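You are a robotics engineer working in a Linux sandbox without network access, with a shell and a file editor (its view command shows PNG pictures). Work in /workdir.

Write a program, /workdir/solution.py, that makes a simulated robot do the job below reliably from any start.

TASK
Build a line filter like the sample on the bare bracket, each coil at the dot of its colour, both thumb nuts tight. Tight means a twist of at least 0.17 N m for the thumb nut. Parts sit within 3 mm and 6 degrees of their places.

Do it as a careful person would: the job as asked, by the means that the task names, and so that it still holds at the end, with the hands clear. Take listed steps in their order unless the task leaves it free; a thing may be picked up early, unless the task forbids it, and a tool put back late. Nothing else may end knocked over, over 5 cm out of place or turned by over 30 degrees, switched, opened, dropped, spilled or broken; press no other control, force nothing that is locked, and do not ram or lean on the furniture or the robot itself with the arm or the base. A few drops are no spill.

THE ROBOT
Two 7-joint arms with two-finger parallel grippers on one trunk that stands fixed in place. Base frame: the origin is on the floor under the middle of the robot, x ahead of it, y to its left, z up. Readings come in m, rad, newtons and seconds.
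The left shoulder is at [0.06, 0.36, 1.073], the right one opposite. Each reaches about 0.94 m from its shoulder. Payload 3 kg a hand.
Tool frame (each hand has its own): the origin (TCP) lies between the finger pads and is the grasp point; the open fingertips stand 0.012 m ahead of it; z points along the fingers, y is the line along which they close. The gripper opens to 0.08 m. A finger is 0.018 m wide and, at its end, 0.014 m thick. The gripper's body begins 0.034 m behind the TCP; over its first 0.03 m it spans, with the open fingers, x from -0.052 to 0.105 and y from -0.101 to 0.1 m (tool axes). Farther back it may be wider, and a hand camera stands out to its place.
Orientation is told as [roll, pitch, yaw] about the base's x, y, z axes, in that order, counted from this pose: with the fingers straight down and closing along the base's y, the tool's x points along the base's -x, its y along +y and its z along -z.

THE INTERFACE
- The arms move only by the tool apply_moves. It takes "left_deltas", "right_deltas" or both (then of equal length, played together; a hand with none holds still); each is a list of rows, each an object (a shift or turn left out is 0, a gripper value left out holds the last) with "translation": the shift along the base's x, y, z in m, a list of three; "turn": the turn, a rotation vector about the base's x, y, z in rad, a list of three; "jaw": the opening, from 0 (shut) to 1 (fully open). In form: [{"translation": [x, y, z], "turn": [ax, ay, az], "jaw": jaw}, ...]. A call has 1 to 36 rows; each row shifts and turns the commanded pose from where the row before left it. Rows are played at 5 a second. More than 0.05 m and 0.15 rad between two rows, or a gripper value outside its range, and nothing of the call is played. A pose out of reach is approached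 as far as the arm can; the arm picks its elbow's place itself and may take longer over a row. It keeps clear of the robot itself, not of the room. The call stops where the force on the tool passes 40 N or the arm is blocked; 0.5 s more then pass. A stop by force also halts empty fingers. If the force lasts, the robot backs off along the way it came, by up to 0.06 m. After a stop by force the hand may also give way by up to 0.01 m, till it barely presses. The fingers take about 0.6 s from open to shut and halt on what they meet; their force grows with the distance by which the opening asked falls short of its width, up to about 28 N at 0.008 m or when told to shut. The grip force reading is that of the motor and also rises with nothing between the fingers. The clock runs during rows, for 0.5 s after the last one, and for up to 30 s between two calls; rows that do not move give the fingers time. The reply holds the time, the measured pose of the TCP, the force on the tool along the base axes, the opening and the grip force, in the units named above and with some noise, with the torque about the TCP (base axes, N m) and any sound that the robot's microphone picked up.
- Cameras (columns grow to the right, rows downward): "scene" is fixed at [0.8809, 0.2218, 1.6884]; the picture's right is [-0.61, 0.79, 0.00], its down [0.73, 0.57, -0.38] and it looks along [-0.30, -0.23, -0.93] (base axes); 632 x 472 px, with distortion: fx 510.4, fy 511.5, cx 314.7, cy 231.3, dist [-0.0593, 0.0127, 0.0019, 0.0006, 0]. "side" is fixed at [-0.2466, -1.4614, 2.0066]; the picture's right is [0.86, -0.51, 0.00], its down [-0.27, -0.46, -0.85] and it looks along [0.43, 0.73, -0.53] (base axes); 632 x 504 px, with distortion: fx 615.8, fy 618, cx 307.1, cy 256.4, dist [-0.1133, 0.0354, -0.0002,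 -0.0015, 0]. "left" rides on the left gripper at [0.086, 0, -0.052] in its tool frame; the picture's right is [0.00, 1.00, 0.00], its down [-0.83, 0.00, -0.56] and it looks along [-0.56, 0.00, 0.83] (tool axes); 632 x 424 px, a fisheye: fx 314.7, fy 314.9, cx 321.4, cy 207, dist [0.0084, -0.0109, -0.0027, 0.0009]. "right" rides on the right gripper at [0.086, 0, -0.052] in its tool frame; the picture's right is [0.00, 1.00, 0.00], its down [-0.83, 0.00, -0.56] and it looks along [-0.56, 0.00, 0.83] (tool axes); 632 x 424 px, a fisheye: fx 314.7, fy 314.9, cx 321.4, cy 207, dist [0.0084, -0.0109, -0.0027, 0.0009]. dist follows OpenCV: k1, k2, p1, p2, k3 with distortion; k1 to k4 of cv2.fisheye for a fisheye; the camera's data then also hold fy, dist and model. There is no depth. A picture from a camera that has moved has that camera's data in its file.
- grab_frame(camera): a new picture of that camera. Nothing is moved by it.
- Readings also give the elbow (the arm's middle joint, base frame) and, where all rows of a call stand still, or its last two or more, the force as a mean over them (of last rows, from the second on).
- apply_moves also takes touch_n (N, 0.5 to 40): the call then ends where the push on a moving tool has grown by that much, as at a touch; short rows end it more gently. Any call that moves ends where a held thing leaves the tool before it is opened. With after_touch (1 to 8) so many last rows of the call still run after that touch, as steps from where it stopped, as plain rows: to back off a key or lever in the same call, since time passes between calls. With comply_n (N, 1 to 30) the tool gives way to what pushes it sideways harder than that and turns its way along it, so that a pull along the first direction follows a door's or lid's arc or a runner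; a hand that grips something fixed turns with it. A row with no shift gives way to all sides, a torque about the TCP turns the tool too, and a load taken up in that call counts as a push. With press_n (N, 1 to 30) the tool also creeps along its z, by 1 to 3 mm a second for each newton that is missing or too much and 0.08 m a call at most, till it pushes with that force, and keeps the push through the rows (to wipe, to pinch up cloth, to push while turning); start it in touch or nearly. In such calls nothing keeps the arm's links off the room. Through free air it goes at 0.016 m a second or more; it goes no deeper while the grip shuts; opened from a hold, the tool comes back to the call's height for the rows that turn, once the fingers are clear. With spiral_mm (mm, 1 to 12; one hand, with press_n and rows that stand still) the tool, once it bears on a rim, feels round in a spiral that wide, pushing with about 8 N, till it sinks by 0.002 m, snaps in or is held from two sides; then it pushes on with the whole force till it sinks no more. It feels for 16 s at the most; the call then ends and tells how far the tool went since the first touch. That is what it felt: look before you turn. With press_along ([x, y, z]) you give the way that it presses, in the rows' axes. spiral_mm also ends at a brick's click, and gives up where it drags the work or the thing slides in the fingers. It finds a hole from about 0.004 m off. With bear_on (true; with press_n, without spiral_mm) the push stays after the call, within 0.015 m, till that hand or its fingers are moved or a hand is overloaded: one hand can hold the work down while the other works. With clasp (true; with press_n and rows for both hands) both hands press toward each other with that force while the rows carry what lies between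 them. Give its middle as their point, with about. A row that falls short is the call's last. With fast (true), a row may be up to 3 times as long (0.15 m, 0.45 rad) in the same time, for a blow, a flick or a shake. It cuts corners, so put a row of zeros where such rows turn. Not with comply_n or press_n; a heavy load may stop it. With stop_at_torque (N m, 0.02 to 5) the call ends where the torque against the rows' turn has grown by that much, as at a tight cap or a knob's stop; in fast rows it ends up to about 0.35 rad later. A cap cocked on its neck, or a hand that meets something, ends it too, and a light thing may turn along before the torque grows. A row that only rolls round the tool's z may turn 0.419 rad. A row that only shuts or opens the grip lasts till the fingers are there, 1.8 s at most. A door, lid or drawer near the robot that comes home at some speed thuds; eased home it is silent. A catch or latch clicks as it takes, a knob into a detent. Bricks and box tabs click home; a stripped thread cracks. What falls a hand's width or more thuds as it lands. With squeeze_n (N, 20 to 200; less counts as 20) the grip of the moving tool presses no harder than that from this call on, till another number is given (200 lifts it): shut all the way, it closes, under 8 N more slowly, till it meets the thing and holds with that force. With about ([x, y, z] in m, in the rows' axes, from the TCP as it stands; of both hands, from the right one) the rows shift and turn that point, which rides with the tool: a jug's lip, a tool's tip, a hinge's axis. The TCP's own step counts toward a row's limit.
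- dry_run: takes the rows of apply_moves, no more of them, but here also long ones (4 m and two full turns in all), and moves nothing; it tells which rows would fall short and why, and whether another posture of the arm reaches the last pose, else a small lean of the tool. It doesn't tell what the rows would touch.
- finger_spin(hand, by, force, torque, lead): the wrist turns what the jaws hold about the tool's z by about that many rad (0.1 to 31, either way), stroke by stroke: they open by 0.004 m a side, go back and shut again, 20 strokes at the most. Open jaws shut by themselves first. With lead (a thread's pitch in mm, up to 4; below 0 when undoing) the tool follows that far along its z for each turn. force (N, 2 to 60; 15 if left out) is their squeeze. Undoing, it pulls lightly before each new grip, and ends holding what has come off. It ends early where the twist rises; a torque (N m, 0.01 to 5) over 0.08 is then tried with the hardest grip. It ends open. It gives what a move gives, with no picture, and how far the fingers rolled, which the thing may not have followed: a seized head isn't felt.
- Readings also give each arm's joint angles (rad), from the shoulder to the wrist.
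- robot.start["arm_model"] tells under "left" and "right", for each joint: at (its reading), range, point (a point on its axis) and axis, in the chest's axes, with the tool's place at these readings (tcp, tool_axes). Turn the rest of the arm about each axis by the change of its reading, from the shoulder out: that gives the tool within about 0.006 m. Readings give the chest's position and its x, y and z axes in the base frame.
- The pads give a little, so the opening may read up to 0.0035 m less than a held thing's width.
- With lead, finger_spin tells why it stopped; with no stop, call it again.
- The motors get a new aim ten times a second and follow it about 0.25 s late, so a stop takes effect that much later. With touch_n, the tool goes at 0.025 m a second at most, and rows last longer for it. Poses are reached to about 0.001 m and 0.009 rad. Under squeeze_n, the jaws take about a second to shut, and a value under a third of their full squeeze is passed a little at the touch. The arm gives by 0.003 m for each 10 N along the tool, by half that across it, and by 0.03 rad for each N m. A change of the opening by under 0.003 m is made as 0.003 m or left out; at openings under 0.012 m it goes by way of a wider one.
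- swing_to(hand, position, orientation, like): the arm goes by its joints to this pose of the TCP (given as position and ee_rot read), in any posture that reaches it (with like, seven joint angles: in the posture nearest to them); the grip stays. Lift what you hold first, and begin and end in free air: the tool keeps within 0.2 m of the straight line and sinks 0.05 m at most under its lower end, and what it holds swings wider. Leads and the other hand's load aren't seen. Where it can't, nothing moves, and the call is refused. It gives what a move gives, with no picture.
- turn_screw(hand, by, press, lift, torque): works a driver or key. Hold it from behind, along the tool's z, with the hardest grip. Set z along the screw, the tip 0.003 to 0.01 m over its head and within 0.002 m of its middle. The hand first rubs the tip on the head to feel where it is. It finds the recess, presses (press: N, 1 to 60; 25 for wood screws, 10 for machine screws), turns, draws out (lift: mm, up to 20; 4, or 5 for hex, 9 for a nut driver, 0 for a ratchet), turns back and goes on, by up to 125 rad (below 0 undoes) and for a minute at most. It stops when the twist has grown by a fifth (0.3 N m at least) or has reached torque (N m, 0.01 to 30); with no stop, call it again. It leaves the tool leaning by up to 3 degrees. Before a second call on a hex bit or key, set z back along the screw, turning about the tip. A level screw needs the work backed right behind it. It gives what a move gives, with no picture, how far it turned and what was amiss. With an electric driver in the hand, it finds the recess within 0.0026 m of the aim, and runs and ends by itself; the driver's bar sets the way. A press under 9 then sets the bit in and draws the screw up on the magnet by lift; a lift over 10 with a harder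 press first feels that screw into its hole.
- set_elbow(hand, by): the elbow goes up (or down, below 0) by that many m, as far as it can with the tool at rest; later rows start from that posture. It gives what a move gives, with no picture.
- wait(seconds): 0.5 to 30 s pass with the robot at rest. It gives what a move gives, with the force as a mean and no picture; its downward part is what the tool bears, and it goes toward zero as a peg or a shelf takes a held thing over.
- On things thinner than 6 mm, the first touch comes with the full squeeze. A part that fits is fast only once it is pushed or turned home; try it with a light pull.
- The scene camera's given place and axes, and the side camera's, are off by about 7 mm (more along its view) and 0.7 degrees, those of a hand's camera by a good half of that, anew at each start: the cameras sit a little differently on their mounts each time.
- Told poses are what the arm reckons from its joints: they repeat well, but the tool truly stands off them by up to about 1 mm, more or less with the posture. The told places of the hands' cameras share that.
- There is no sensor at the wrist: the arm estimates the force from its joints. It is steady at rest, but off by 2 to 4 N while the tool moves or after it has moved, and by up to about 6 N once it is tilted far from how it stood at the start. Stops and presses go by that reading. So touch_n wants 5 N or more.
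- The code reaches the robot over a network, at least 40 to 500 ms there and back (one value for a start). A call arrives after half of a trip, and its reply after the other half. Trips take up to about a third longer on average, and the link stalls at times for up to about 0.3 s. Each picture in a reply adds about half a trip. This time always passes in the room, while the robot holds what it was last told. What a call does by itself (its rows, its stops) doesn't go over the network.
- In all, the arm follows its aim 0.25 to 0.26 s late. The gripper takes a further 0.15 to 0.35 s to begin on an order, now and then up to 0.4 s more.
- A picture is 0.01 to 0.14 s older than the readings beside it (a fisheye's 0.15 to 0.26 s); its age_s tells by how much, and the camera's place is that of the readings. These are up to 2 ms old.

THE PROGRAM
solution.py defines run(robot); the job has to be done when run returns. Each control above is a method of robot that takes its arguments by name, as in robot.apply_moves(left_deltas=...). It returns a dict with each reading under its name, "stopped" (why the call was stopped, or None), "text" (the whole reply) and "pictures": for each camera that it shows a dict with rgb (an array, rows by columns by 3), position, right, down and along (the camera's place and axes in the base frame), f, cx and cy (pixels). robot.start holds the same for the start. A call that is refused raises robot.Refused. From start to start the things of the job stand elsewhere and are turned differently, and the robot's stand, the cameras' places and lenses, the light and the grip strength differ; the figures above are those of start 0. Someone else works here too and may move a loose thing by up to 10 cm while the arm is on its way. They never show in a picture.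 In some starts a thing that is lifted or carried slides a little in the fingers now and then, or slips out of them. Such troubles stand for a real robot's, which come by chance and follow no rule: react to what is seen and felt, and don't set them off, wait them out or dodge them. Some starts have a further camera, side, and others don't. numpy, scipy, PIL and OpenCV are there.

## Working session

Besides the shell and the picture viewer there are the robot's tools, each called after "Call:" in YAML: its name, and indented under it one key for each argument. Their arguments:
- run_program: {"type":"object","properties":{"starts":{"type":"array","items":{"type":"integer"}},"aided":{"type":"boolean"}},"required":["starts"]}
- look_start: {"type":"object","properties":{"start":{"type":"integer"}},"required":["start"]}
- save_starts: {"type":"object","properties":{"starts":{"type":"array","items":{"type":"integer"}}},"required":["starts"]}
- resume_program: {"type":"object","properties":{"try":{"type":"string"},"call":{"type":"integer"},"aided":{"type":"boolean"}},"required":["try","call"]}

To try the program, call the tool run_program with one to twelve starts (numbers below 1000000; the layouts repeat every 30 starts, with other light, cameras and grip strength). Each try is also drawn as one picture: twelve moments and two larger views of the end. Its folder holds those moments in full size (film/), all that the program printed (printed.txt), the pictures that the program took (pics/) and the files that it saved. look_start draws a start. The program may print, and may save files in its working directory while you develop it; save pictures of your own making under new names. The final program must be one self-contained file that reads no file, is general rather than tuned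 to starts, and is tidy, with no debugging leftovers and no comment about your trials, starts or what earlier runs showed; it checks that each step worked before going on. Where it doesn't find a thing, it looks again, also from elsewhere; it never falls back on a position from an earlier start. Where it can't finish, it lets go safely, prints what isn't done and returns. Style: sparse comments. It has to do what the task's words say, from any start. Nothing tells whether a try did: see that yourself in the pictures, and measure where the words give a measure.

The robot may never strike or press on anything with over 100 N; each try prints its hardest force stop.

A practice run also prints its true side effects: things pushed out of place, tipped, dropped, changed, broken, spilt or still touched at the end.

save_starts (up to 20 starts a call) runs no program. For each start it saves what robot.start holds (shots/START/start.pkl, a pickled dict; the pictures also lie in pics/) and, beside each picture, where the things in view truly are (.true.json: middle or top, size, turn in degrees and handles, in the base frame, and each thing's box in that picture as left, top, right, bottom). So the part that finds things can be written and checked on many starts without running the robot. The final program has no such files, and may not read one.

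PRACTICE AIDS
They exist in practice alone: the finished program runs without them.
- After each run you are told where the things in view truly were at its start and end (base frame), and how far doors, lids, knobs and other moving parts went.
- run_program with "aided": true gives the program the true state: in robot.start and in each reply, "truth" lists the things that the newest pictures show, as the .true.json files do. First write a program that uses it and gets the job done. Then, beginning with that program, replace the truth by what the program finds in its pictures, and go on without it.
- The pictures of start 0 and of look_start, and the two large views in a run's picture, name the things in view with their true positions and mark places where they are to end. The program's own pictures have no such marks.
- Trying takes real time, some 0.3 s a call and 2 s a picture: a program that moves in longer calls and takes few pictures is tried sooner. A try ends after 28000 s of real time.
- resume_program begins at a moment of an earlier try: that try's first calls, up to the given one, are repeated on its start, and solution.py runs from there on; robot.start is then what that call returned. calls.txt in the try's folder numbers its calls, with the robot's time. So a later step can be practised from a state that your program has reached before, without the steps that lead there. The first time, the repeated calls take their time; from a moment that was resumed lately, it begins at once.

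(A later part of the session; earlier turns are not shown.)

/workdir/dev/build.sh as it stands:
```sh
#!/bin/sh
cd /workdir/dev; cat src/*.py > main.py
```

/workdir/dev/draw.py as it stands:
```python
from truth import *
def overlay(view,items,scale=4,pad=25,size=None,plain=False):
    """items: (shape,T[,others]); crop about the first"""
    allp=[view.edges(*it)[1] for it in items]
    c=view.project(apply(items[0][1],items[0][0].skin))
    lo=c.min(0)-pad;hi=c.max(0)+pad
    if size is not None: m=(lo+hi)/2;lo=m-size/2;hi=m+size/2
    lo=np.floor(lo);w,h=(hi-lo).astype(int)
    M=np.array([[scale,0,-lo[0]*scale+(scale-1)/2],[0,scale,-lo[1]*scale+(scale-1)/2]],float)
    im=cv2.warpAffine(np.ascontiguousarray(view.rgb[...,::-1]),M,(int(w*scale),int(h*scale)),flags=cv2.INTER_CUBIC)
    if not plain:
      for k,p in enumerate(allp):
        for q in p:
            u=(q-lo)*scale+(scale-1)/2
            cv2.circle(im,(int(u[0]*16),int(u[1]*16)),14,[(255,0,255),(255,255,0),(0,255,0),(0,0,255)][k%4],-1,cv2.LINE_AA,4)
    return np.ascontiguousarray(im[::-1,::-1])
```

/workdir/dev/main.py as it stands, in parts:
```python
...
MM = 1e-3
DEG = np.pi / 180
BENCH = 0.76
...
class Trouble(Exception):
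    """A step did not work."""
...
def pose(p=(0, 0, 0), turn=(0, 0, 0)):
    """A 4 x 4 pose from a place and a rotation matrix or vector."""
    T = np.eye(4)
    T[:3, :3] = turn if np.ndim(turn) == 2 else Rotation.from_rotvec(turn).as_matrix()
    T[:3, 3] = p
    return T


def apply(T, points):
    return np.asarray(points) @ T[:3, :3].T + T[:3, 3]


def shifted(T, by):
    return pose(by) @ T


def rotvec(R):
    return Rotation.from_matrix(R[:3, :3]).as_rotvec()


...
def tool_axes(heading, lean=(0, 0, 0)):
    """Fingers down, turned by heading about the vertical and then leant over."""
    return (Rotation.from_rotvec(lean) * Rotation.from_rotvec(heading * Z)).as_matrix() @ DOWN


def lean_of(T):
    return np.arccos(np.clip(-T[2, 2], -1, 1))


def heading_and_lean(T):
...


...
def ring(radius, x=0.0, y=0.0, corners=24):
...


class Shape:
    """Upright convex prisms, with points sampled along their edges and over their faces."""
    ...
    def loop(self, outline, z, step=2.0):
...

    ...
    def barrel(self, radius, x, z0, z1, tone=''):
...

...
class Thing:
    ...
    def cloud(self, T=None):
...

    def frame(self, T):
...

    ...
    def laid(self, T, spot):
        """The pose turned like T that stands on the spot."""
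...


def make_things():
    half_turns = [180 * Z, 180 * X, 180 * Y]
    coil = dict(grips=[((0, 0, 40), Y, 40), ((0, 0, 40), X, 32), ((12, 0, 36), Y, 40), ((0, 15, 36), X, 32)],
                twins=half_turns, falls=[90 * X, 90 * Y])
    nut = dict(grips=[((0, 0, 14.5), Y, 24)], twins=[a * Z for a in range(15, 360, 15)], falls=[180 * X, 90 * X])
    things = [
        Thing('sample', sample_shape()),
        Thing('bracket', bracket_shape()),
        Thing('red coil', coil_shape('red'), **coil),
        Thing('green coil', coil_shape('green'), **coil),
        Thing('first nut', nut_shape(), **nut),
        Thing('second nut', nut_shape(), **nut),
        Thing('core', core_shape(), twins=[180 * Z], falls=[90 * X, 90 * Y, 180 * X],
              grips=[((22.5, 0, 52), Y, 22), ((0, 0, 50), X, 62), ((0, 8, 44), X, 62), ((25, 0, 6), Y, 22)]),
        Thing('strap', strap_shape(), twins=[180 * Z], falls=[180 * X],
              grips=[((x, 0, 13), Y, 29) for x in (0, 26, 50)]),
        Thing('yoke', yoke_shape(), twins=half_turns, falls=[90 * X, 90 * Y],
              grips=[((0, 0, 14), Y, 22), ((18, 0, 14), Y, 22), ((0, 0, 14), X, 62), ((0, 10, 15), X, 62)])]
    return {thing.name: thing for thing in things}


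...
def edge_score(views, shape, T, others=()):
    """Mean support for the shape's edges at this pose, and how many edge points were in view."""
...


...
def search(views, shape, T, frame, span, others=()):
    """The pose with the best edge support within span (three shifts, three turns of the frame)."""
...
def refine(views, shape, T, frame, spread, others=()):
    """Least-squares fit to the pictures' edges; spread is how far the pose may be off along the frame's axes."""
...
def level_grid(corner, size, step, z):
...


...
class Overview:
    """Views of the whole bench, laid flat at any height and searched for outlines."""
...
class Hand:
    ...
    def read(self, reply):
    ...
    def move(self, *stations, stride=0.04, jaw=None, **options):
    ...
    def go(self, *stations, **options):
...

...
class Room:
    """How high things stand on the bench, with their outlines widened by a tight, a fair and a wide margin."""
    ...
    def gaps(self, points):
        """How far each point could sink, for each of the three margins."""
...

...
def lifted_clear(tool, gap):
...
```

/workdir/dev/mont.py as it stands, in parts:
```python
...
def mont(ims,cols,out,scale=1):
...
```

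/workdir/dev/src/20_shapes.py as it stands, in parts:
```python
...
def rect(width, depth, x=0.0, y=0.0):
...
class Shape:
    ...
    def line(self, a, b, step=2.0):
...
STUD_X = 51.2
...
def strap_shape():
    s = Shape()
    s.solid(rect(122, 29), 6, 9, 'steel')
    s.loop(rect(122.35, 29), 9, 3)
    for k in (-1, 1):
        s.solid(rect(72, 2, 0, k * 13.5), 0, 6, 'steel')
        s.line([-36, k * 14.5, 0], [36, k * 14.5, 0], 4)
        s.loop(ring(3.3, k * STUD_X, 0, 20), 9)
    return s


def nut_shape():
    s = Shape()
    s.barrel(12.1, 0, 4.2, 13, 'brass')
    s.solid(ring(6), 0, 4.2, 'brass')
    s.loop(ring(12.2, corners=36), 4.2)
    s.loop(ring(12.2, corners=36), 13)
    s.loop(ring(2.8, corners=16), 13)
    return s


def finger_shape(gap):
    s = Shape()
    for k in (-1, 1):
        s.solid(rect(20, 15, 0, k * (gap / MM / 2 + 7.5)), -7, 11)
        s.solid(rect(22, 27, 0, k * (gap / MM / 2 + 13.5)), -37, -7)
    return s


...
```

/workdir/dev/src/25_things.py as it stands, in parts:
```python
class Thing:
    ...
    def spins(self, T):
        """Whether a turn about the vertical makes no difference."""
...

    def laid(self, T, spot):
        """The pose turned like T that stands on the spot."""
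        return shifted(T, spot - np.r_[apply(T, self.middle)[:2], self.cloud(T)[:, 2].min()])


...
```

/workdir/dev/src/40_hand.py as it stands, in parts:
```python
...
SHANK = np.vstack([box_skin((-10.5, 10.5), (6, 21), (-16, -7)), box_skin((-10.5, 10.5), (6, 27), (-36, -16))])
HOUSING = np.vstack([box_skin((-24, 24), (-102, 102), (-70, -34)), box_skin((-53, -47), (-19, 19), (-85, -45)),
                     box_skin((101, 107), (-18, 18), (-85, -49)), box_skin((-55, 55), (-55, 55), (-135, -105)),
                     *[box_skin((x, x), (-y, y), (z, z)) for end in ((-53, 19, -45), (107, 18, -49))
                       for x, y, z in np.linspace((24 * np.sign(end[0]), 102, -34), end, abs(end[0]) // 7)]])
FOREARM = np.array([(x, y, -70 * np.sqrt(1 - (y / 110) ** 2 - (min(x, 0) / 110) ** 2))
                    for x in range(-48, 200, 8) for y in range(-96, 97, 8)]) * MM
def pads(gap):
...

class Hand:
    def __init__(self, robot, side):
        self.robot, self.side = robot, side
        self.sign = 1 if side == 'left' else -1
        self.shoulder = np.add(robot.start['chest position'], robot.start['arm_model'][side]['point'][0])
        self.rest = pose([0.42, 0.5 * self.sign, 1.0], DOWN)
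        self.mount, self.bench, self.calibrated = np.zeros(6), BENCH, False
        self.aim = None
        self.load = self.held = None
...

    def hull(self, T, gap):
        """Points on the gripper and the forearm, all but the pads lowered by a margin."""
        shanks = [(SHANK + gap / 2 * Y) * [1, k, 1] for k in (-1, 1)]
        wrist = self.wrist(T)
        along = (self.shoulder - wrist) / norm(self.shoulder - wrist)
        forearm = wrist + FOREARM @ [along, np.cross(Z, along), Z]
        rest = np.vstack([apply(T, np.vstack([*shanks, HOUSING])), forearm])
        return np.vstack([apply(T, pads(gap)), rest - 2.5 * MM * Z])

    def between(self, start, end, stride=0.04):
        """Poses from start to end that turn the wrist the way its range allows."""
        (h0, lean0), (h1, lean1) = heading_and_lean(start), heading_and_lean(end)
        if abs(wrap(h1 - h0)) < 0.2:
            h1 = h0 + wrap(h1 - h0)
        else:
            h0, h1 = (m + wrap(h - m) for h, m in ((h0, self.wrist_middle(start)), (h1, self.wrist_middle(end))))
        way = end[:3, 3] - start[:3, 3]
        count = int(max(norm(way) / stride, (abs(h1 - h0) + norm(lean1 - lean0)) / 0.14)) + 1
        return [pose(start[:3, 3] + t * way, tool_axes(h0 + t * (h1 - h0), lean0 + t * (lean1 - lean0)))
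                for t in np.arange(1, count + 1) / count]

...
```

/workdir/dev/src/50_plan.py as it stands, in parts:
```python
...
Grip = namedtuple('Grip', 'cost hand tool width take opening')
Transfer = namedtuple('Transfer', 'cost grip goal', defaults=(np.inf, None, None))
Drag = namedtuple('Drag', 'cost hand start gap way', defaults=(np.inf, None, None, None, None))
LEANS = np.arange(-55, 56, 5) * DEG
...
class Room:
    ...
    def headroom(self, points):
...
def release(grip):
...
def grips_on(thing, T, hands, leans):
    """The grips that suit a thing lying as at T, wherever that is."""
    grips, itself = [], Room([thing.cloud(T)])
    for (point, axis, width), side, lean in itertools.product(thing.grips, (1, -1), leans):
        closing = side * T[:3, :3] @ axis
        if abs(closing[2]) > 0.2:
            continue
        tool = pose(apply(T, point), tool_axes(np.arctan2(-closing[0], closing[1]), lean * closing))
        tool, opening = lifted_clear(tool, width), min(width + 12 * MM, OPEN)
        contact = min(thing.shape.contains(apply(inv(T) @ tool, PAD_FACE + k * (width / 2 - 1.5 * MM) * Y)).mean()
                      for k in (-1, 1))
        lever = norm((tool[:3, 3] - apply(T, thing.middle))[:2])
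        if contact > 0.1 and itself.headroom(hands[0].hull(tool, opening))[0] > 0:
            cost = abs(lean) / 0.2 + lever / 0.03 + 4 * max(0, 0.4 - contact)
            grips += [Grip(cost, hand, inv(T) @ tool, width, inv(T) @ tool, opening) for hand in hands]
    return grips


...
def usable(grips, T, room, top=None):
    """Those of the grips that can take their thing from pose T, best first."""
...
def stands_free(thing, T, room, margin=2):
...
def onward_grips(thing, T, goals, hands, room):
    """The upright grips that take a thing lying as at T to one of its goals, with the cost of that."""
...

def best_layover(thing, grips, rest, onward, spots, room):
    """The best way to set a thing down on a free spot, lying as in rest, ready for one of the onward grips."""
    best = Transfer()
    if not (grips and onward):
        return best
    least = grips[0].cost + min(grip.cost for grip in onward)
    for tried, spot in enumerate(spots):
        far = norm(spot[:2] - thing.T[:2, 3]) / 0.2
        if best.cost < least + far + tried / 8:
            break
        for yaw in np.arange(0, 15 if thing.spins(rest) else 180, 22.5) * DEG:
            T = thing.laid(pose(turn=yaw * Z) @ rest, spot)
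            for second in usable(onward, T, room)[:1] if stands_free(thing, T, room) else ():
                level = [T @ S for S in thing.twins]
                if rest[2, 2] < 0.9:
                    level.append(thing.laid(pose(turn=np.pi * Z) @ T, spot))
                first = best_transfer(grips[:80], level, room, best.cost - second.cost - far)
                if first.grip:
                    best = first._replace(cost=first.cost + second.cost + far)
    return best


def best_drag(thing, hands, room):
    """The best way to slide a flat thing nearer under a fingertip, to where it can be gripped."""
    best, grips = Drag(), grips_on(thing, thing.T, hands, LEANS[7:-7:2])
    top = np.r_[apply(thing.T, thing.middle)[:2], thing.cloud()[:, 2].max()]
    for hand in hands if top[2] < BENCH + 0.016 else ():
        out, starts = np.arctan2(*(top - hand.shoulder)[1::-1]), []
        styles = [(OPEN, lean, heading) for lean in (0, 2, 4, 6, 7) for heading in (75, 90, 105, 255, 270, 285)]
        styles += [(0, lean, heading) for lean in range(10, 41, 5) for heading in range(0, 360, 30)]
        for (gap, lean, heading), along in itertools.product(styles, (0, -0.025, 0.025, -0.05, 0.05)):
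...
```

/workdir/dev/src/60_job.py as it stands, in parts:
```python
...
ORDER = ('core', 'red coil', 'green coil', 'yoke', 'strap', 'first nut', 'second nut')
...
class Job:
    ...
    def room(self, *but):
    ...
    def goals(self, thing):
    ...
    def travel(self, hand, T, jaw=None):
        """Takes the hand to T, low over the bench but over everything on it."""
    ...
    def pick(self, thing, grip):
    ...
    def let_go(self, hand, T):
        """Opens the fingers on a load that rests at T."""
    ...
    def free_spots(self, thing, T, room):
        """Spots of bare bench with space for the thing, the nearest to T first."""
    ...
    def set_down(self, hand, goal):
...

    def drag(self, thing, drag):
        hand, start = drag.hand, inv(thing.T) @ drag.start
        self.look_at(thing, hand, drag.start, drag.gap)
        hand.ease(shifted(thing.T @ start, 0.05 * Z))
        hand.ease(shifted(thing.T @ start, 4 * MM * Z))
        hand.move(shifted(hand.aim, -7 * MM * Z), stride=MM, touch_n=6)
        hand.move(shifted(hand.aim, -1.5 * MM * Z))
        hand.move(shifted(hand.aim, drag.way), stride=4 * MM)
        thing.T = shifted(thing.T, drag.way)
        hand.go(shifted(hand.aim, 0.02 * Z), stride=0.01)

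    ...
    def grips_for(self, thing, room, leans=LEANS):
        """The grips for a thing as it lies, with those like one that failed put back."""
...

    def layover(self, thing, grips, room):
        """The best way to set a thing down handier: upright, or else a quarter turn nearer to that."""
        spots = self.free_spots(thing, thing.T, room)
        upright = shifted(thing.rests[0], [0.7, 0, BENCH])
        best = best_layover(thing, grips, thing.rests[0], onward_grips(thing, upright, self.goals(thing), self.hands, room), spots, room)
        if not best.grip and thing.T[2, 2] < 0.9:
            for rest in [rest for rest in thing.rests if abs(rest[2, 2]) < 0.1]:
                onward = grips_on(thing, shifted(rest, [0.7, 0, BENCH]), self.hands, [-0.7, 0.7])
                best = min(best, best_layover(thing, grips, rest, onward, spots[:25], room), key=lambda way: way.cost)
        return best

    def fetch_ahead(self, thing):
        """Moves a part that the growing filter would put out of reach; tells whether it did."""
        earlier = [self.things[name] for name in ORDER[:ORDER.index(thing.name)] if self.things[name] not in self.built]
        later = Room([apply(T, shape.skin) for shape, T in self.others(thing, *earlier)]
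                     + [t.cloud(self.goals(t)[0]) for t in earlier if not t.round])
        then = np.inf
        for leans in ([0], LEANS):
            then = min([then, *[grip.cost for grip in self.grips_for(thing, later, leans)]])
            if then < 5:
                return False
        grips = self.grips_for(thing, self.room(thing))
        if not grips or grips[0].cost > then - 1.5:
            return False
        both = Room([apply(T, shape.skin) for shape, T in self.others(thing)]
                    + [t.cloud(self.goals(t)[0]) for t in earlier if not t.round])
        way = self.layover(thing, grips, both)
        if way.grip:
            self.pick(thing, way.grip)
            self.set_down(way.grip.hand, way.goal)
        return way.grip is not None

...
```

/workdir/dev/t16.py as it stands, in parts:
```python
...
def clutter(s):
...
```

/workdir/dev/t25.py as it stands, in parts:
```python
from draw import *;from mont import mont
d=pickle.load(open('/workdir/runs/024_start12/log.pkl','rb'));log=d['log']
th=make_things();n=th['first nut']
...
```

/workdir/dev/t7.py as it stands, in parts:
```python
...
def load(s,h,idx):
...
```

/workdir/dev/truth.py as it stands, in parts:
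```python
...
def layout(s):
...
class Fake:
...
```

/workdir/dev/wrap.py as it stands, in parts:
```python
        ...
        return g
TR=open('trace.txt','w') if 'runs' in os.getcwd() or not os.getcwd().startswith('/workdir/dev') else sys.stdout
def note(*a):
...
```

View /workdir/dev/v.png

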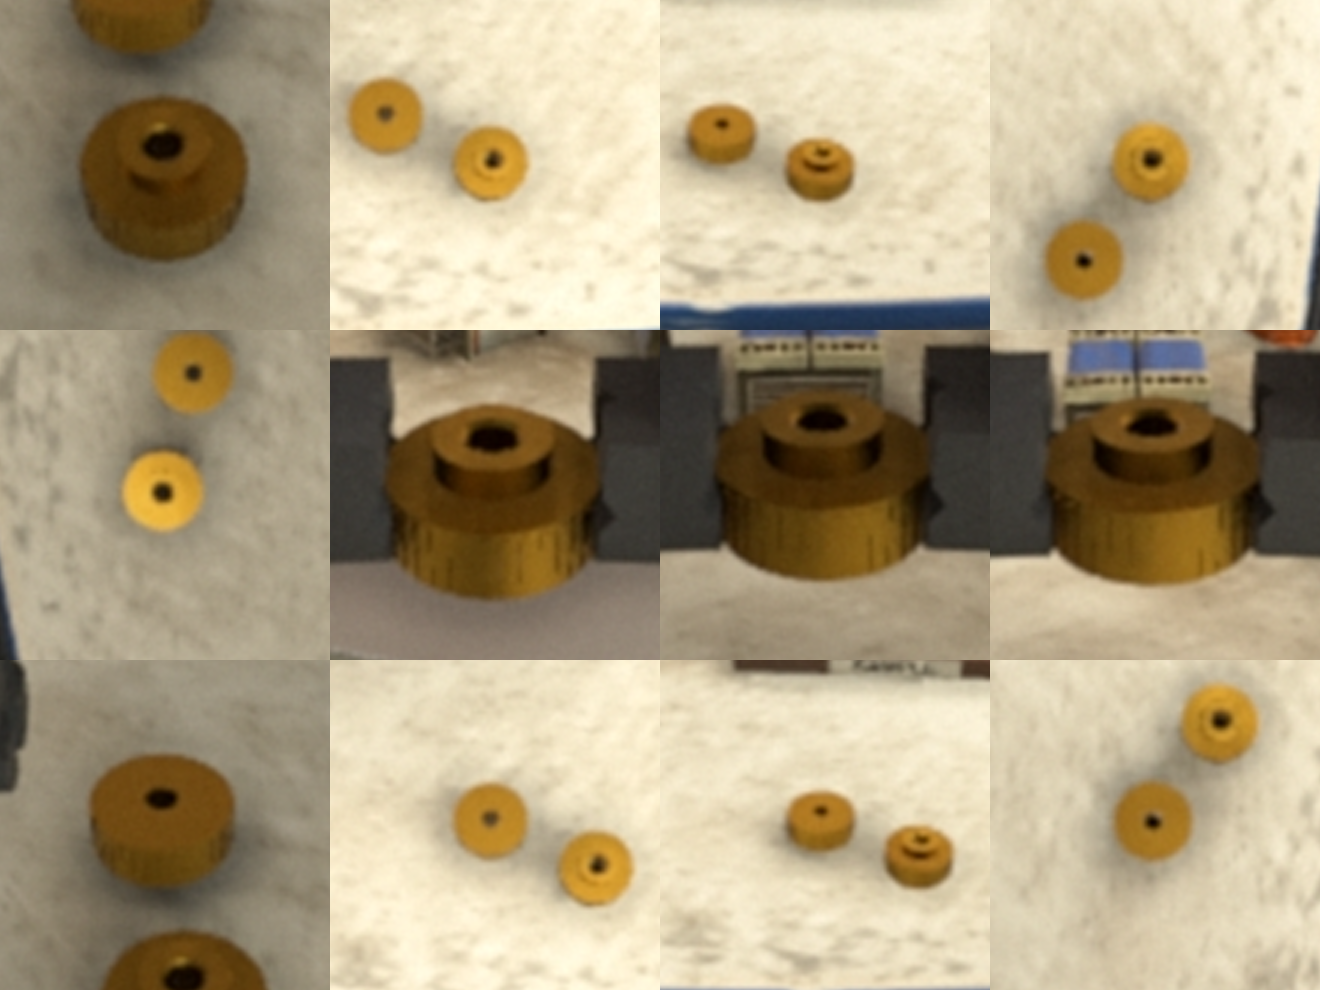

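```bash
cd /workdir/dev; export OMP_NUM_THREADS=1; cat > t26.py <<'E'
from draw import *;from mont import mont
import main
d=pickle.load(open('/workdir/runs/024_start12/log.pkl','rb'));log=d['log']
def nut(rb=6,h=4.2,bore=3.2):
    s = Shape()
    s.barrel(12.1, 0, h, 13, 'brass')
    s.barrel(rb, 0, 0, h, 'brass')
    for radius,z in ((12.2,h),(12.2,13),(rb+.1,0),(rb+.1,h-.05),(2.8,13),(bore,0)):
        s.loop(ring(radius,corners=36 if radius>10 else 16), z)
    return s
flip=pose([0,0,.013],np.pi*X)
ims=[]
for i in [42,43,44,45]:
    v=log[i]['view'];s=nut()
    P=(log[i]['W']['first nut'] if i<43 else v.tool@log[i]['held'])@flip
    F=pose(P[:3,3])
    P=search([v],s,P,F,[.005,.005,.005*(i>42),0,0,0])
    P=refine([v],s,P,F,[.002,.002,.002 if i>42 else .0003,.02,.02,1e-4])
    print(i,P[:3,3].round(4),edge_score([v],s,P))
    for k,vals in dict(rb=[5.6,5.8,6,6.2,6.4,6.6],h=[3.8,4,4.2,4.4,4.6,4.8],bore=[2.4,2.6,2.8,3,3.2,3.4]).items():
        print('  ',k,[round(edge_score([v],nut(**{k:x}),refine([v],nut(**{k:x}),P,F,[.001,.001,.001,.02,.02,1e-4]))[0],2) for x in vals])
    ims.append(overlay(v,[(s,P)],scale=5,size=90))
mont(ims,4,'v.png')
E
python3 t26.py
```

```text
42 [ 0.687  -0.1203  0.7729] (0.6767597507044415, 105)
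   rb [0.64, 0.67, 0.68, 0.69, 0.71, 0.71]
   h [0.68, 0.68, 0.68, 0.67, 0.66, 0.66]
   bore [0.68, 0.68, 0.68, 0.67, 0.68, 0.67]
43 [0.7119 0.107  0.8826] (0.6708826271518572, 79)
   rb [0.6, 0.66, 0.69, 0.7, 0.7, 0.71]
   h [0.71, 0.69, 0.69, 0.67, 0.63, 0.61]
   bore [0.69, 0.7, 0.69, 0.7, 0.69, 0.67]
44 [0.7669 0.0358 0.8859] (0.5526451273323263, 76)
   rb [0.49, 0.54, 0.56, 0.56, 0.58, 0.59]
   h [0.58, 0.57, 0.56, 0.54, 0.52, 0.53]
   bore [0.6, 0.59, 0.58, 0.57, 0.56, 0.55]
45 [0.7668 0.0356 0.8851] (0.5769703867946899, 75)
   rb [0.53, 0.55, 0.57, 0.61, 0.6, 0.61]
   h [0.64, 0.57, 0.57, 0.55, 0.54, 0.55]
   bore [0.63, 0.61, 0.62, 0.56, 0.57, 0.58]
```

View /workdir/dev/v.png

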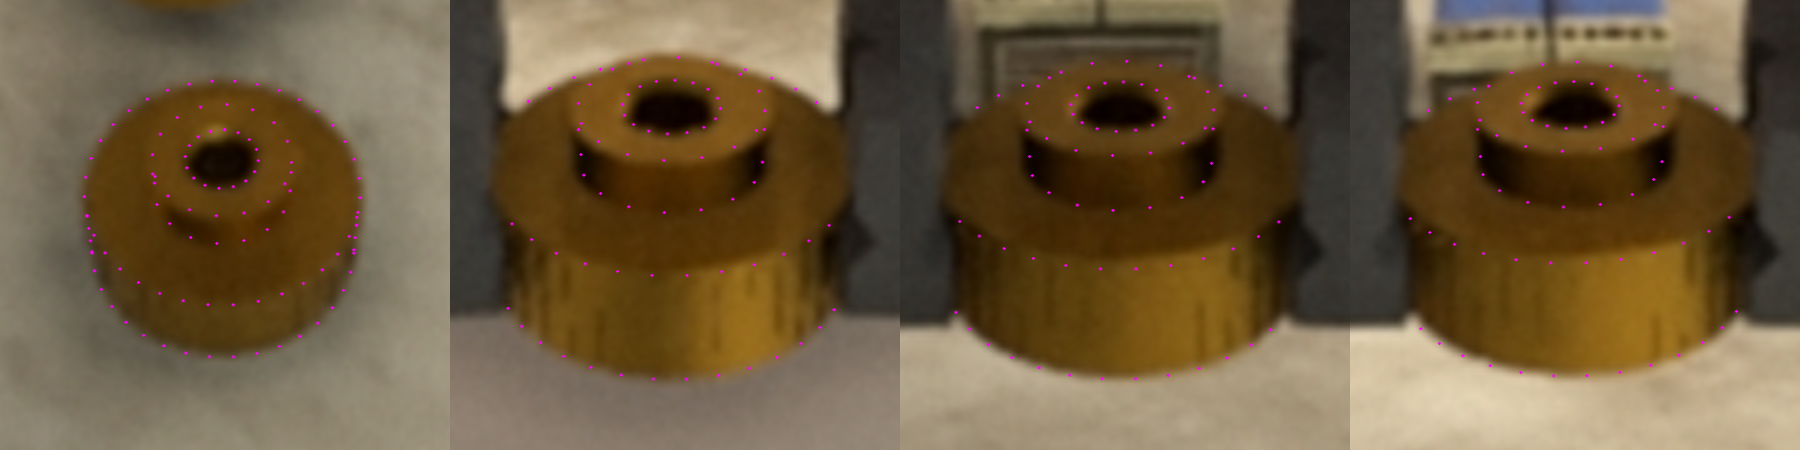

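```bash
cd /workdir/dev; export OMP_NUM_THREADS=1; python3 - <<'E'
p='src/20_shapes.py';s=open(p).read()
a=s.index("def nut_shape");b=s.index("def finger_shape")
s=s[:a]+'''def nut_shape():
    s = Shape()
    s.barrel(12.1, 0, 4.1, 13, 'brass')
    s.barrel(6.4, 0, 0, 4.1, 'brass')
    for radius, z in ((12.2, 4.1), (12.2, 13), (6.5, 0), (6.5, 4), (2.8, 0), (2.8, 13)):
        s.loop(ring(radius, corners=36 if radius > 10 else 16), z)
    return s


'''+s[b:]
open(p,'w').write(s)
E
sh build.sh; cat > t27.py <<'E'
from draw import *
import glob,re
th=make_things()
for f in sorted(glob.glob('/workdir/runs/02[04]_*/log.pkl')):
    try: d=pickle.load(open(f,'rb'))
    except Exception as e: print(f,e);continue
    log=d['log'];out=[]
    for l in open(f.replace('log.pkl','trace.txt')):
        m=re.search(r'#(\d+) refit (first nut|second nut|strap) True',l)
        if not m or 'inB' in l: continue
        e=log[int(m[1])];t=th[m[2]];v=e['view'];T0=e['W'][m[2]]
        if not e['tag'].startswith('look_at '): continue
        oth=[(th[n].shape,T) for n,T in e['W'].items() if T is not None and n!=m[2]]
        res=[]
        for T in (T0,t.laid(T0@pose(turn=np.pi*X),np.r_[apply(T0,t.middle)[:2],t.cloud(T0)[:,2].min()])):
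            fits=[]
            for span in (.002,.005,.012):
                F=t.frame(T);P=search([v],t.shape,T,F,[span,span,0,0,0,0 if t.round else span/t.radius],oth)
                P=refine([v],t.shape,P,F,[.002,.002,.00035,1e-4,1e-4,.03],oth)
                fits.append(edge_score([v],t.shape,P,oth))
            res.append(max(fits))
        out.append(f'{m[2][-5:]} {res[0][0]:.2f}/{res[0][1]} {res[1][0]:.2f}/{res[1][1]}');v.fields={}
    print(f.split('/')[-2][2:],' | '.join(out));del d,log
E
timeout 560 python3 t27.py
```

```text
0_start10 
0_start13 strap 0.72/142 0.75/46 | t nut 0.81/78 0.42/104 | d nut 0.87/79 0.48/105
0_start17 strap 0.69/160 0.76/87 | strap 0.66/142 0.61/46 | t nut 0.84/79 0.46/105 | d nut 0.85/79 0.43/105
0_start22 strap 0.79/160 0.76/77 | strap 0.78/142 0.73/46 | t nut 0.81/78 0.42/105 | d nut 0.80/78 0.43/104 | d nut 0.80/78 0.41/104
0_start25 strap 0.69/142 0.64/46 | strap 0.68/142 0.79/46 | strap 0.67/142 0.74/46 | t nut 0.83/78 0.40/104 | t nut 0.85/78 0.42/104 | d nut 0.87/78 0.48/105 | d nut 0.81/78 0.42/104
0_start27 strap 0.74/142 0.79/46 | t nut 0.86/79 0.47/105 | d nut 0.82/79 0.44/106 | d nut 0.82/78 0.35/104
0_start6 strap 0.77/142 0.81/46 | strap 0.78/142 0.80/46 | t nut 0.87/79 0.47/105 | t nut 0.81/78 0.43/104 | d nut 0.87/78 0.48/105
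0_start8 strap 0.69/142 0.67/46 | strap 0.69/142 0.70/46 | t nut 0.84/78 0.47/104 | d nut 0.84/79 0.47/105
4_start0 strap 0.76/142 0.78/46 | t nut 0.85/78 0.43/104 | d nut 0.86/78 0.47/105
4_start1 strap 0.66/142 0.66/46 | t nut 0.80/78 0.44/104 | t nut 0.87/78 0.49/105 | t nut 0.81/79 0.42/106 | d nut 0.85/78 0.44/104
4_start10 strap 0.71/142 0.68/46 | t nut 0.86/78 0.46/104
4_start11 strap 0.75/142 0.66/46 | t nut 0.82/78 0.44/104 | d nut 0.79/79 0.43/106 | d nut 0.85/79 0.43/106
4_start12 strap 0.79/142 0.82/46 | t nut 0.88/78 0.50/105 | t nut 0.64/78 0.71/105
4_start2 strap 0.73/104 0.77/36 | t nut 0.86/79 0.42/104 | d nut 0.83/79 0.46/105
4_start4 strap 0.56/142 0.47/46 | t nut 0.83/78 0.45/104 | d nut 0.87/79 0.48/105
4_start5 strap 0.73/142 0.70/46 | t nut 0.81/78 0.43/104 | d nut 0.85/78 0.46/105
4_start7 
4_start9 strap 0.62/142 0.59/46 | t nut 0.82/79 0.43/106 | d nut 0.80/78 0.42/104
```

```bash
cd /workdir/dev; export OMP_NUM_THREADS=1; cat > t28.py <<'E'
from draw import *
d=pickle.load(open('/workdir/runs/024_start7/log.pkl','rb'));log=d['log']
print([(i,e['tag'][:14],e['n']) for i,e in enumerate(log)][20:60])
for i in (33,37,len(log)-1):
  for t in log[i]['truth']:
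    if 'yoke' in t['name']: print(i,t)
d=pickle.load(open('/workdir/runs/024_start12/log.pkl','rb'));log=d['log']
for i in (42,64):
  for t in log[i]['truth']:
    if 'nut' in t['name']: print(i,t)
E
python3 t28.py | cut -c1-900; grep -n "" ../runs/024_start7/trace.txt | sed -n '/yoke/,$p' | cut -c1-200 | sed -n 28,60p
```

```text
[(20, 'survey ', 116), (21, 'survey ', 119), (22, 'survey ', 122), (23, 'survey ', 125), (24, 'look_at ', 129), (25, 'look_at_bracke', 137), (26, 'look_at_bracke', 149), (27, 'look_at ', 153), (28, 'survey ', 166), (29, 'survey ', 169), (30, 'survey ', 172), (31, 'survey ', 175), (32, 'survey ', 179), (33, 'survey ', 182), (34, 'survey ', 185), (35, 'survey ', 188), (36, 'look_at ', 193)]
33 {'name': 'laminated yoke', 'centre': [0.681, -0.12, 0.771], 'size': [0.062, 0.022, 0.014], 'yaw': -1.0, 'tilt': 90, 'foot_top_z': [0.76, 0.782]}
28:[86 164s] PICK green coil left cost 0.0 at [-0.  0. 40.] w 0.04 lean 0 tilt 0 open 52 from [0.639 0.294 0.76 ]
29:[90 176s]   #15 refit green coil True [-0.  -0.2  0.1][ 0.  -0.  -0.2] [  0.81 141.  ] 
30:[95 183s]   gap 0.0397
31:[96 186s] STOP apply_moves stopped in row 11 (left hand): the held thing left the tool; the commanded pose is now the measured one
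32:[96 186s] TROUBLE the green coil slipped out of the fingers
33:[126 241s] LOCATE True 2s cpu [(True, np.float64(0.7599)), (True, np.float64(0.7601))] -1.0 sample:[810, -185, 760] bracket:[679, 54, 760] green coil:[673, 161, 760] first nut:[653, -76, 760] secon
34:[126 241s] PICK green coil left cost 0.8 at [12.  0. 36.] w 0.04 lean 0 tilt 0 open 52 from [0.673 0.161 0.76 ]
35:[129 250s]   #24 refit green coil True [ 0.   0.3 -0. ][0.  0.  0.3] [  0.86 141.  ] 
36:[134 258s]   gap 0.0397
37:[137 262s]   #25 load [ 0.7 -0.1 -0.4] [-0.   0.4 -0. ] [  0.85 126.  ]
38:[137 262s]   #25 refit bracket True [ 0.4  0.4 -0.4][-0.  -0.   0.1] [  0.82 253.  ] 
39:[137 262s]   #25 refit core True [-0.  -0.4 -0.2][ 0.   0.  -1.2] [  0.64 177.  ] inB [ 0.4  0.2 16. ][  0.    0.  179.1]
40:[139 266s]     feel_in free [-0.1  2.2 44.1]
41:[143 271s]     feel_in free [ 0.5  0.3 37.3]
42:[144 275s]     lower free [0.  0.  0.8]
43:[149 280s]   #26 refit bracket True [ 0.1 -0.1  0.2][ 0.  -0.  -0.1] [  0.81 158.  ] 
44:[149 280s]   #26 refit green coil True [-0.4 -0.3 -0. ][ 0.  -0.   0.3] [ 0.79 92.  ] inB [24.8  0.  29.9][  0.   -0.  179.4]
45:[149 280s] PICK yoke right cost 0.0 at [-0.  0. 14.] w 0.022 lean 0 tilt 0 open 34 from [ 0.69 -0.22  0.76]
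46:[153 293s]   #27 refit yoke True [-0.1  0.1 -0.1][-0. -0. -0.] [  0.64 109.  ] 
47:[158 301s]   gap 0.0218
48:[159 303s] STOP apply_moves stopped in row 8 (right hand): the held thing left the tool; the commanded pose is now the measured one
49:[159 303s] TROUBLE the yoke slipped out of the fingers
50:[189 359s] LOCATE True 5s cpu [(True, np.float64(0.7599)), (True, np.float64(0.7601))] -1.0 sample:[811, -185, 760] bracket:[679, 55, 760] first nut:[653, -76, 760] second nut:[636, -163, 760] stra
51:[189 359s] PICK yoke right cost 0.6 at [ 0.  2. 14.] w 0.062 lean 0 tilt 0 open 74 from [ 0.681 -0.114  0.771]
52:[193 386s]   #36 refit yoke True [ 0.1  0.2 -0.2][0.  0.1 0. ] [  0.82 129.  ] 
53:[198 394s]   gap 0.0614
54:[198 394s] SETDOWN yoke [ 710.5 -130.7  771. ][ 57.1 -85.5 -85.5] lean 0
55:[201 401s]     set_down stop [ 0.9  0.3 16.1]
56:[201 401s] TROUBLE something lies where the yoke was to be set down
57:[203 404s] SETDOWN yoke [ 710.5 -186.7  771. ][ 57.  -85.6 -85.6] lean 0
58:[206 409s]     set_down stop [ 0.1 -0.9 16.3]
59:[206 409s] TROUBLE something lies where the yoke was to be set down
60:[208 411s] SETDOWN yoke [ 710.5 -242.7  771. ][ 57.  -85.6 -85.6] lean 0Traceback (most recent call last):
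  File "/workdir/dev/t28.py", line 5, in <module>
    for t in log[i]['truth']:
             ~~~^^^
IndexError: list index out of range
```

```bash
cd /workdir/dev; export OMP_NUM_THREADS=1; cp -r src src_old2; python3 - <<'E'
def sub(p,a,b,new):
    s=open(p).read();i=s.index(a);j=s.index(b,i) if b else len(s)
    open(p,'w').write(s[:i]+new+s[j:])
def rep(p,a,b):
    s=open(p).read();assert s.count(a)==1,(p,a,s.count(a));open(p,'w').write(s.replace(a,b))
rep('src/20_shapes.py','''    s.loop(rect(122.35, 29), 9, 3)
''','''    s.loop(rect(122.35, 29), 9, 3)
    s.loop(rect(121.4, 28.4), 6, 3)
''')
rep('src/20_shapes.py','''        s.loop(ring(3.3, k * STUD_X, 0, 20), 9)
''','''        s.line([-36, k * 12.5, 0], [36, k * 12.5, 0], 4)
        for z in (6, 9):
            s.loop(ring(3.3, k * STUD_X, 0, 20), z)
''')
rep('src/25_things.py','''    def laid(self, T, spot):''','''    def uprightness(self, T):
        return max((T @ S)[2, 2] for S in self.twins)

    def tipped(self, T, turn):
        """T tipped up over its lowest edge, or None unless the thing would surely fall back from there."""
        points = self.cloud(T) - self.cloud(T).mean(0)
        turns = Rotation.from_rotvec(np.outer(np.linspace(0, 1 + 0.15 / (norm(turn) + 1e-9), 20), turn))
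        if (np.diff((turns.as_matrix()[:, 2] @ points.T).min(1)) > 0).any():
            return None
        tipped = pose(turn=turn) @ T
        low = self.cloud(tipped)[:, 2] < self.cloud(tipped)[:, 2].min() + 0.1 * MM
        foot = np.r_[self.cloud(T)[low, :2].mean(0), self.cloud(T)[:, 2].min()]
        return shifted(tipped, foot - self.cloud(tipped)[low].mean(0))

    def laid(self, T, spot):''')
rep('src/40_hand.py','''class Hand:''','''def gripper(T, gap):
    """Points on the gripper, all but the pads lowered by a margin."""
    shanks = [(SHANK + gap / 2 * Y) * [1, k, 1] for k in (-1, 1)]
    return np.vstack([apply(T, pads(gap)), apply(T, np.vstack([*shanks, HOUSING])) - 2.5 * MM * Z])


class Hand:''')
sub('src/40_hand.py','    def hull(','    def between','''    def hull(self, T, gap):
        """Points on the gripper and under the forearm."""
        wrist = self.wrist(T)
        along = (self.shoulder - wrist) / norm(self.shoulder - wrist)
        return np.vstack([gripper(T, gap), wrist + FOREARM @ [along, np.cross(Z, along), Z] - 2.5 * MM * Z])

''')
rep('src/50_plan.py',"Transfer = namedtuple('Transfer', 'cost grip goal', defaults=(np.inf, None, None))","Transfer = namedtuple('Transfer', 'cost grip goal tipped', defaults=(np.inf, None, None, None))")
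rep('src/50_plan.py',"TILTS =","TIPS = np.arange(0, 76, 5) * DEG\nTILTS =")
rep('src/50_plan.py',"itself.headroom(hands[0].hull(tool, opening))[0] > 0","itself.headroom(gripper(tool, opening))[0] > 0")
sub('src/50_plan.py','def best_layover(','def best_drag','''def ways_down(thing, grips, rest):
    """How the grips can let go of a thing on a bare bench so that it comes to lie as in rest, best first."""
    ways = []
    for grip, S in itertools.product(grips, thing.twins[:1] if thing.spins(rest) else thing.twins):
        tool = rest @ S @ grip.tool
        for tip in TIPS[TIPS > lean_of(tool) - 1.05] if abs(tool[2, 1]) < 0.2 else ():
            tipped = thing.tipped(rest @ S, -tip * np.sign(tool[2, 0]) * tool[:3, 1])
            if tipped is None:
                break
            lift = max(0, 1.2 * MM - gripper(tipped @ grip.tool, release(grip))[:, 2].min())
            if lift < 3 * MM:
                cost = grip.cost + lean_of(tipped @ grip.tool) / 0.4 + tip / 0.12 + lift / (3 * MM)
                ways.append(Transfer(cost, grip, rest @ S, shifted(tipped, lift * Z)))
                break
    return sorted(ways, key=lambda way: way.cost)


def best_layover(thing, ways, onward, rest, spots, room):
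    """The best of the ways, and a free spot, to set a thing down ready for one of the onward grips."""
    best = Transfer()
    for tried, spot in enumerate(spots if ways and onward else ()):
        far = norm(spot[:2] - thing.T[:2, 3]) / 0.2
        if best.cost < ways[0].cost + min(grip.cost for grip in onward) + far + tried / 8:
            break
        for P in [pose(spot, yaw * DEG * Z) for yaw in range(0, 360, 24)]:
            for second in usable(onward, P @ rest, room)[:1] if stands_free(thing, P @ rest, room) else ():
                for cost, grip, goal, tipped in ways[:120]:
                    cost += second.cost + far
                    if cost < best.cost:
                        cost += room.cost(grip.hand, P @ tipped @ grip.tool, release(grip))
                    if cost < best.cost:
                        best = Transfer(cost, grip, P @ goal, P @ tipped)
    return best


''')
sub('src/60_job.py','    def layover(','    def fetch_ahead','''    def layover(self, thing, grips, room):
        """The best way to set a thing down handier: upright, or else ready to be turned further."""
        spots, better = self.free_spots(thing, thing.T, room), []
        for rest in sorted(thing.rests, key=thing.uprightness, reverse=True):
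            T = shifted(rest, [0.7, 0, BENCH])
            if thing.uprightness(rest) < thing.uprightness(thing.T) - 0.6:
                break
            elif better:
                leaning = grips_on(thing, T, self.hands, LEANS)
                onward = [way.grip._replace(cost=way.cost) for goal in better for way in ways_down(thing, leaning, goal)[:24]]
            else:
                onward = onward_grips(thing, T, self.goals(thing), self.hands, room)
            best = best_layover(thing, ways_down(thing, grips, rest), onward, rest, spots[:60], room)
            if best.grip:
                return best
            better += [rest] * bool(onward)
        return Transfer()

''')
E
grep -n "set_down\|layover" src/*.py; sed -n 1,200p t16.py | head -40
```

```text
src/50_plan.py:142:def best_layover(thing, ways, onward, rest, spots, room):
src/60_job.py:250:    def set_down(self, hand, goal):
src/60_job.py:270:                return self.set_down(hand, goal)
src/60_job.py:408:    def layover(self, thing, grips, room):
src/60_job.py:420:            best = best_layover(thing, ways_down(thing, grips, rest), onward, rest, spots[:60], room)
src/60_job.py:441:        way = self.layover(thing, grips, both)
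src/60_job.py:444:            self.set_down(way.grip.hand, way.goal)
src/60_job.py:461:        layover = self.layover(thing, grips, room) if direct.cost > 3 else Transfer()
src/60_job.py:462:        if layover.cost + 1 < direct.cost:
src/60_job.py:463:            self.pick(thing, layover.grip)
src/60_job.py:464:            self.set_down(layover.grip.hand, layover.goal)
from truth import *
import time
def clutter(s):
    out={}
    for f in glob.glob(f'/workdir/shots/{s%30}/pics/*.true.json'):
        for t in json.load(open(f))['things']:
            if t['name'] not in NAMES and t['name']!='thumb nut' and 'size' in t and t['centre'][2]<.9: out[t['name'],tuple(t['centre'])]=t
    return [apply(pose(t['centre'],[0,0,t['yaw']*DEG]),box_skin(*[(-a*500,a*500) for a in t['size']])) for t in out.values() if max(t['size'])<.3]
def goals(j,th):
    base=j.bracket.T;return [base@j.place_of(th)[0]@S for S in th.twins]
def tell(g,T,C):
    take=T@g.take;return f"{g.hand.side[0]}{round(lean_of(T@g.tool)/DEG)}{'t%.0f'%abs(take[2,1]/DEG) if abs(take[2,1])>.01 else ''}{'R' if g.opening==OPEN else ''}:{g.cost:.1f}"+'!'*int(C.headroom(g.hand.hull(take,g.opening))[0]<0)
if __name__=='__main__':
  for s in eval(sys.argv[1]):
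    j=Job(Fake(s));L=layout(s);C=Room(clutter(s));t0=time.time()
    for n in L:j.things[n].T=L[n]
    out=[];early={n:j.room(t) for n,t in j.things.items()}
    for n in('core','red coil','green coil','yoke','strap','first nut','second nut'):
        th=j.things[n];top=th.cloud()[:,2].max();A=grips_on(th,th.T,j.hands,LEANS)
        G=usable(A,th.T,j.room(th),top)
        txt=tell(G[0],th.T,C) if G else 'NONE'
        if not G or G[0].cost>4:
            E=usable(A,th.T,early[n],top);txt=n+'='+txt+'/'+(tell(E[0],th.T,C) if E else 'NONE');out.append(txt)
        th.T=goals(j,th)[0];j.built.append(th)
    print(s,*out,f'({time.time()-t0:.0f}s)',flush=True)
```

```bash
cd /workdir/dev; export OMP_NUM_THREADS=1; cat > ed.py <<'E'
def sub(p,a,b,new):
    p='/workdir/dev/src/'+p;s=open(p).read();i=s.index(a);j=s.index(b,i) if b else len(s)
    open(p,'w').write(s[:i]+new+s[j:])
def rep(p,a,b,n=1):
    p='/workdir/dev/src/'+p;s=open(p).read();assert s.count(a)==n,(p,a,s.count(a));open(p,'w').write(s.replace(a,b))
E
python3 - <<'E'
from ed import *
sub('60_job.py','    def set_down(','    def drag(','''    def set_down(self, hand, goal, tipped, slack=8 * MM):
        """Lowers the load to the bench in the tipped pose, from where it comes to lie as at goal."""
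        tool = tipped @ inv(hand.held)
        self.bad_spots.append(apply(goal, hand.load.middle))
        self.travel(hand, shifted(tool, 0.03 * Z))
        hand.move(shifted(tool, -2 * MM * Z), stride=2.5 * MM, touch_n=7)
        if hand.T[2, 3] > tool[2, 3] + slack:
            raise Trouble(f'the {hand.load.name} touched down too early')
        self.bad_spots.pop()
        self.let_go(hand, goal)
        hand.go(shifted(hand.aim, 0.03 * Z), stride=0.01)

    def relay(self, thing, way):
        self.pick(thing, way.grip)
        self.set_down(way.grip.hand, way.goal, way.tipped)

    def put_aside(self, hand):
        """Sets the load down on the nearest free spot, level if that can be done."""
        thing, room = hand.load, self.room()
        now = hand.T @ hand.held
        up = now[:3, abs(now[2, :3]).argmax()]
        level = pose(turn=Rotation.align_vectors([Z], [up * np.sign(up[2])])[0].as_matrix()) @ now
        hanging = pose(turn=tool_axes(heading_and_lean(hand.T)[0])) @ hand.held
        for turned in (level, hanging):
            for spot, yaw in itertools.product(self.free_spots(thing, now, room), (0, 0.8, -0.8, 1.6, -1.6)):
                goal = thing.laid(pose(turn=yaw * Z) @ turned, spot)
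                tool = lifted_clear(goal @ inv(hand.held), hand.gap)
                if stands_free(thing, goal, room) and room.cost(hand, tool, hand.gap + 0.01) < 2:
                    return self.set_down(hand, goal, tool @ hand.held, np.inf)
        raise Trouble(f'there is no free spot for the {thing.name}')

''')
rep('60_job.py','''            self.pick(thing, way.grip)
            self.set_down(way.grip.hand, way.goal)
        return''','''            self.relay(thing, way)
        return''')
rep('60_job.py','''            self.pick(thing, layover.grip)
            self.set_down(layover.grip.hand, layover.goal)
''','''            self.relay(thing, layover)
''')
E
sh build.sh; cat > t29.py <<'E'
from truth import *
import time
from t16 import clutter
def mk(s):
    j=Job(Fake(s));L=layout(s);C=Room(clutter(s))
    for n in L:j.things[n].T=L[n]
    j.red_side=1
    g=level_grid(Overview.CORNER,Overview.SIZE,Overview.STEP,BENCH)
    j.bare=(C.gaps(g.reshape(-1,3))[:,0]>-MM).reshape(g.shape[:2])&(j.room().gaps(g.reshape(-1,3))[:,0]>-MM).reshape(g.shape[:2])&(g[...,0]>.53)&(g[...,0]<.95)&(abs(g[...,1]-.1)<.42)
    return j
if __name__=='__main__':
  rng=np.random.default_rng(int(sys.argv[2]))
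  for s in eval(sys.argv[1]):
    j=mk(s)
    for n in ORDER[:-1]:
        th=j.things[n];T0=th.T
        for k,rest in enumerate(th.rests[1:]):
            if n=='green coil':continue
            for _ in range(200):
                th.T=th.laid(pose(turn=rng.uniform(0,6.3)*Z)@rest,np.r_[T0[:2,3]+rng.normal(0,.04,2),BENCH])
                if stands_free(th,th.T,j.room(th),0) and th.T[0,3]<.84:break
            out=f'{s} {n} rest{k+1}:'
            for _ in range(4):
                t0=time.time();room=j.room(th);G=j.grips_for(th,room);w=j.layover(th,G,room)
                if not w.grip: out+=f' NONE({len(G)})';break
                g=w.grip
                out+=f' [{g.hand.side[0]} w{g.width*1e3:.0f} L{lean_of(th.T@g.tool)/DEG:.0f}>{lean_of(w.tipped@g.tool)/DEG:.0f} tip{norm(rotvec(w.tipped@inv(w.goal)))/DEG:.0f} up{th.uprightness(w.goal):.0f} c{w.cost:.1f} {time.time()-t0:.0f}s]'
                th.T=w.goal
                if th.uprightness(th.T)>.9:break
            print(out,flush=True)
        th.T=j.goals(th)[0];j.built.append(th)
E
(timeout 500 python3 t29.py [1,2] 0 > a.txt 2>&1 & timeout 500 python3 t29.py [3,4] 1 > b.txt 2>&1; wait); cat a.txt b.txt
```

```text
1 core rest1: NONE(0)
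1 core rest2: [l w22 L30>60 tip0 up1 c6.9 0s]
1 core rest3: [l w22 L25>50 tip15 up0 c14.0 2s] [l w22 L30>60 tip0 up1 c6.9 0s]
1 red coil rest1: [r w32 L30>60 tip0 up1 c6.4 2s]
1 red coil rest2: [r w40 L30>60 tip0 up1 c6.6 2s]
1 yoke rest1: [r w62 L30>50 tip10 up1 c7.4 4s]
1 yoke rest2: [r w22 L35>50 tip5 up1 c6.5 3s]
1 strap rest1: [l w29 L0>0 tip0 up-1 c19.8 1s] [l w29 L50>60 tip70 up1 c20.7 1s]
1 first nut rest1: [r w24 L25>50 tip15 up0 c14.6 6s] [r w24 L30>50 tip10 up1 c7.7 3s]
1 first nut rest2: [r w24 L30>50 tip10 up1 c7.9 3s]
2 core rest1: [l w62 L30>60 tip0 up1 c6.7 1s]
2 core rest2: [l w22 L30>60 tip0 up1 c7.0 1s]
2 core rest3: [l w62 L50>30 tip10 up0 c13.3 1s] [l w62 L30>60 tip0 up1 c6.7 1s]
2 red coil rest1: [r w32 L25>45 tip20 up1 c8.8 5s]
2 red coil rest2: [l w40 L50>40 tip0 up1 c8.1 4s]
2 yoke rest1: [r w62 L25>50 tip15 up1 c7.6 7s]
2 yoke rest2: [l w22 L30>50 tip10 up1 c6.9 4s]
2 strap rest1: [l w29 L0>0 tip0 up-1 c20.3 2s] [l w29 L50>60 tip70 up1 c21.1 1s]
2 first nut rest1: [l w24 L25>50 tip15 up0 c14.6 8s] [l w24 L30>50 tip10 up1 c7.7 3s]
2 first nut rest2: [r w24 L30>50 tip10 up1 c7.8 4s]
3 core rest1: [l w62 L0>0 tip0 up0 c6.6 1s] [l w62 L30>60 tip0 up1 c6.7 0s]
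3 core rest2: [l w22 L30>60 tip0 up1 c7.2 0s]
3 core rest3: [l w22 L30>60 tip0 up0 c12.9 1s] [l w22 L30>60 tip0 up1 c7.1 0s]
3 red coil rest1: [r w32 L35>55 tip0 up1 c7.0 2s]
3 red coil rest2: [r w40 L30>60 tip0 up1 c6.3 2s]
3 yoke rest1: [r w62 L30>50 tip10 up1 c6.6 3s]
3 yoke rest2: [l w22 L35>50 tip5 up1 c6.5 1s]
3 strap rest1: [l w29 L45>60 tip75 up1 c21.9 1s]
3 first nut rest1: [l w24 L20>50 tip20 up0 c15.3 6s] [r w24 L30>50 tip10 up1 c8.1 2s]
3 first nut rest2: [l w24 L30>50 tip10 up1 c8.2 2s]
4 core rest1: [r w62 L0>0 tip0 up0 c10.7 2s] [l w62 L30>60 tip0 up1 c6.7 1s]
4 core rest2: [l w22 L5>60 tip35 up1 c10.9 1s]
4 core rest3: [l w22 L25>50 tip15 up0 c14.7 3s] [r w22 L30>60 tip0 up1 c6.9 1s]
4 red coil rest1: [l w32 L30>60 tip0 up1 c6.4 2s]
4 red coil rest2: [l w40 L30>60 tip0 up1 c6.3 3s]
4 yoke rest1: [r w62 L0>55 tip35 up1 c10.2 5s]
4 yoke rest2: [r w22 L30>50 tip10 up1 c6.8 2s]
4 strap rest1: [l w29 L0>0 tip0 up-1 c20.0 1s] [l w29 L50>60 tip70 up1 c20.7 0s]
4 first nut rest1: [r w24 L25>50 tip15 up0 c14.6 4s] [r w24 L30>50 tip10 up1 c7.7 3s]
4 first nut rest2: [r w24 L5>30 tip55 up1 c11.2 4s]
```

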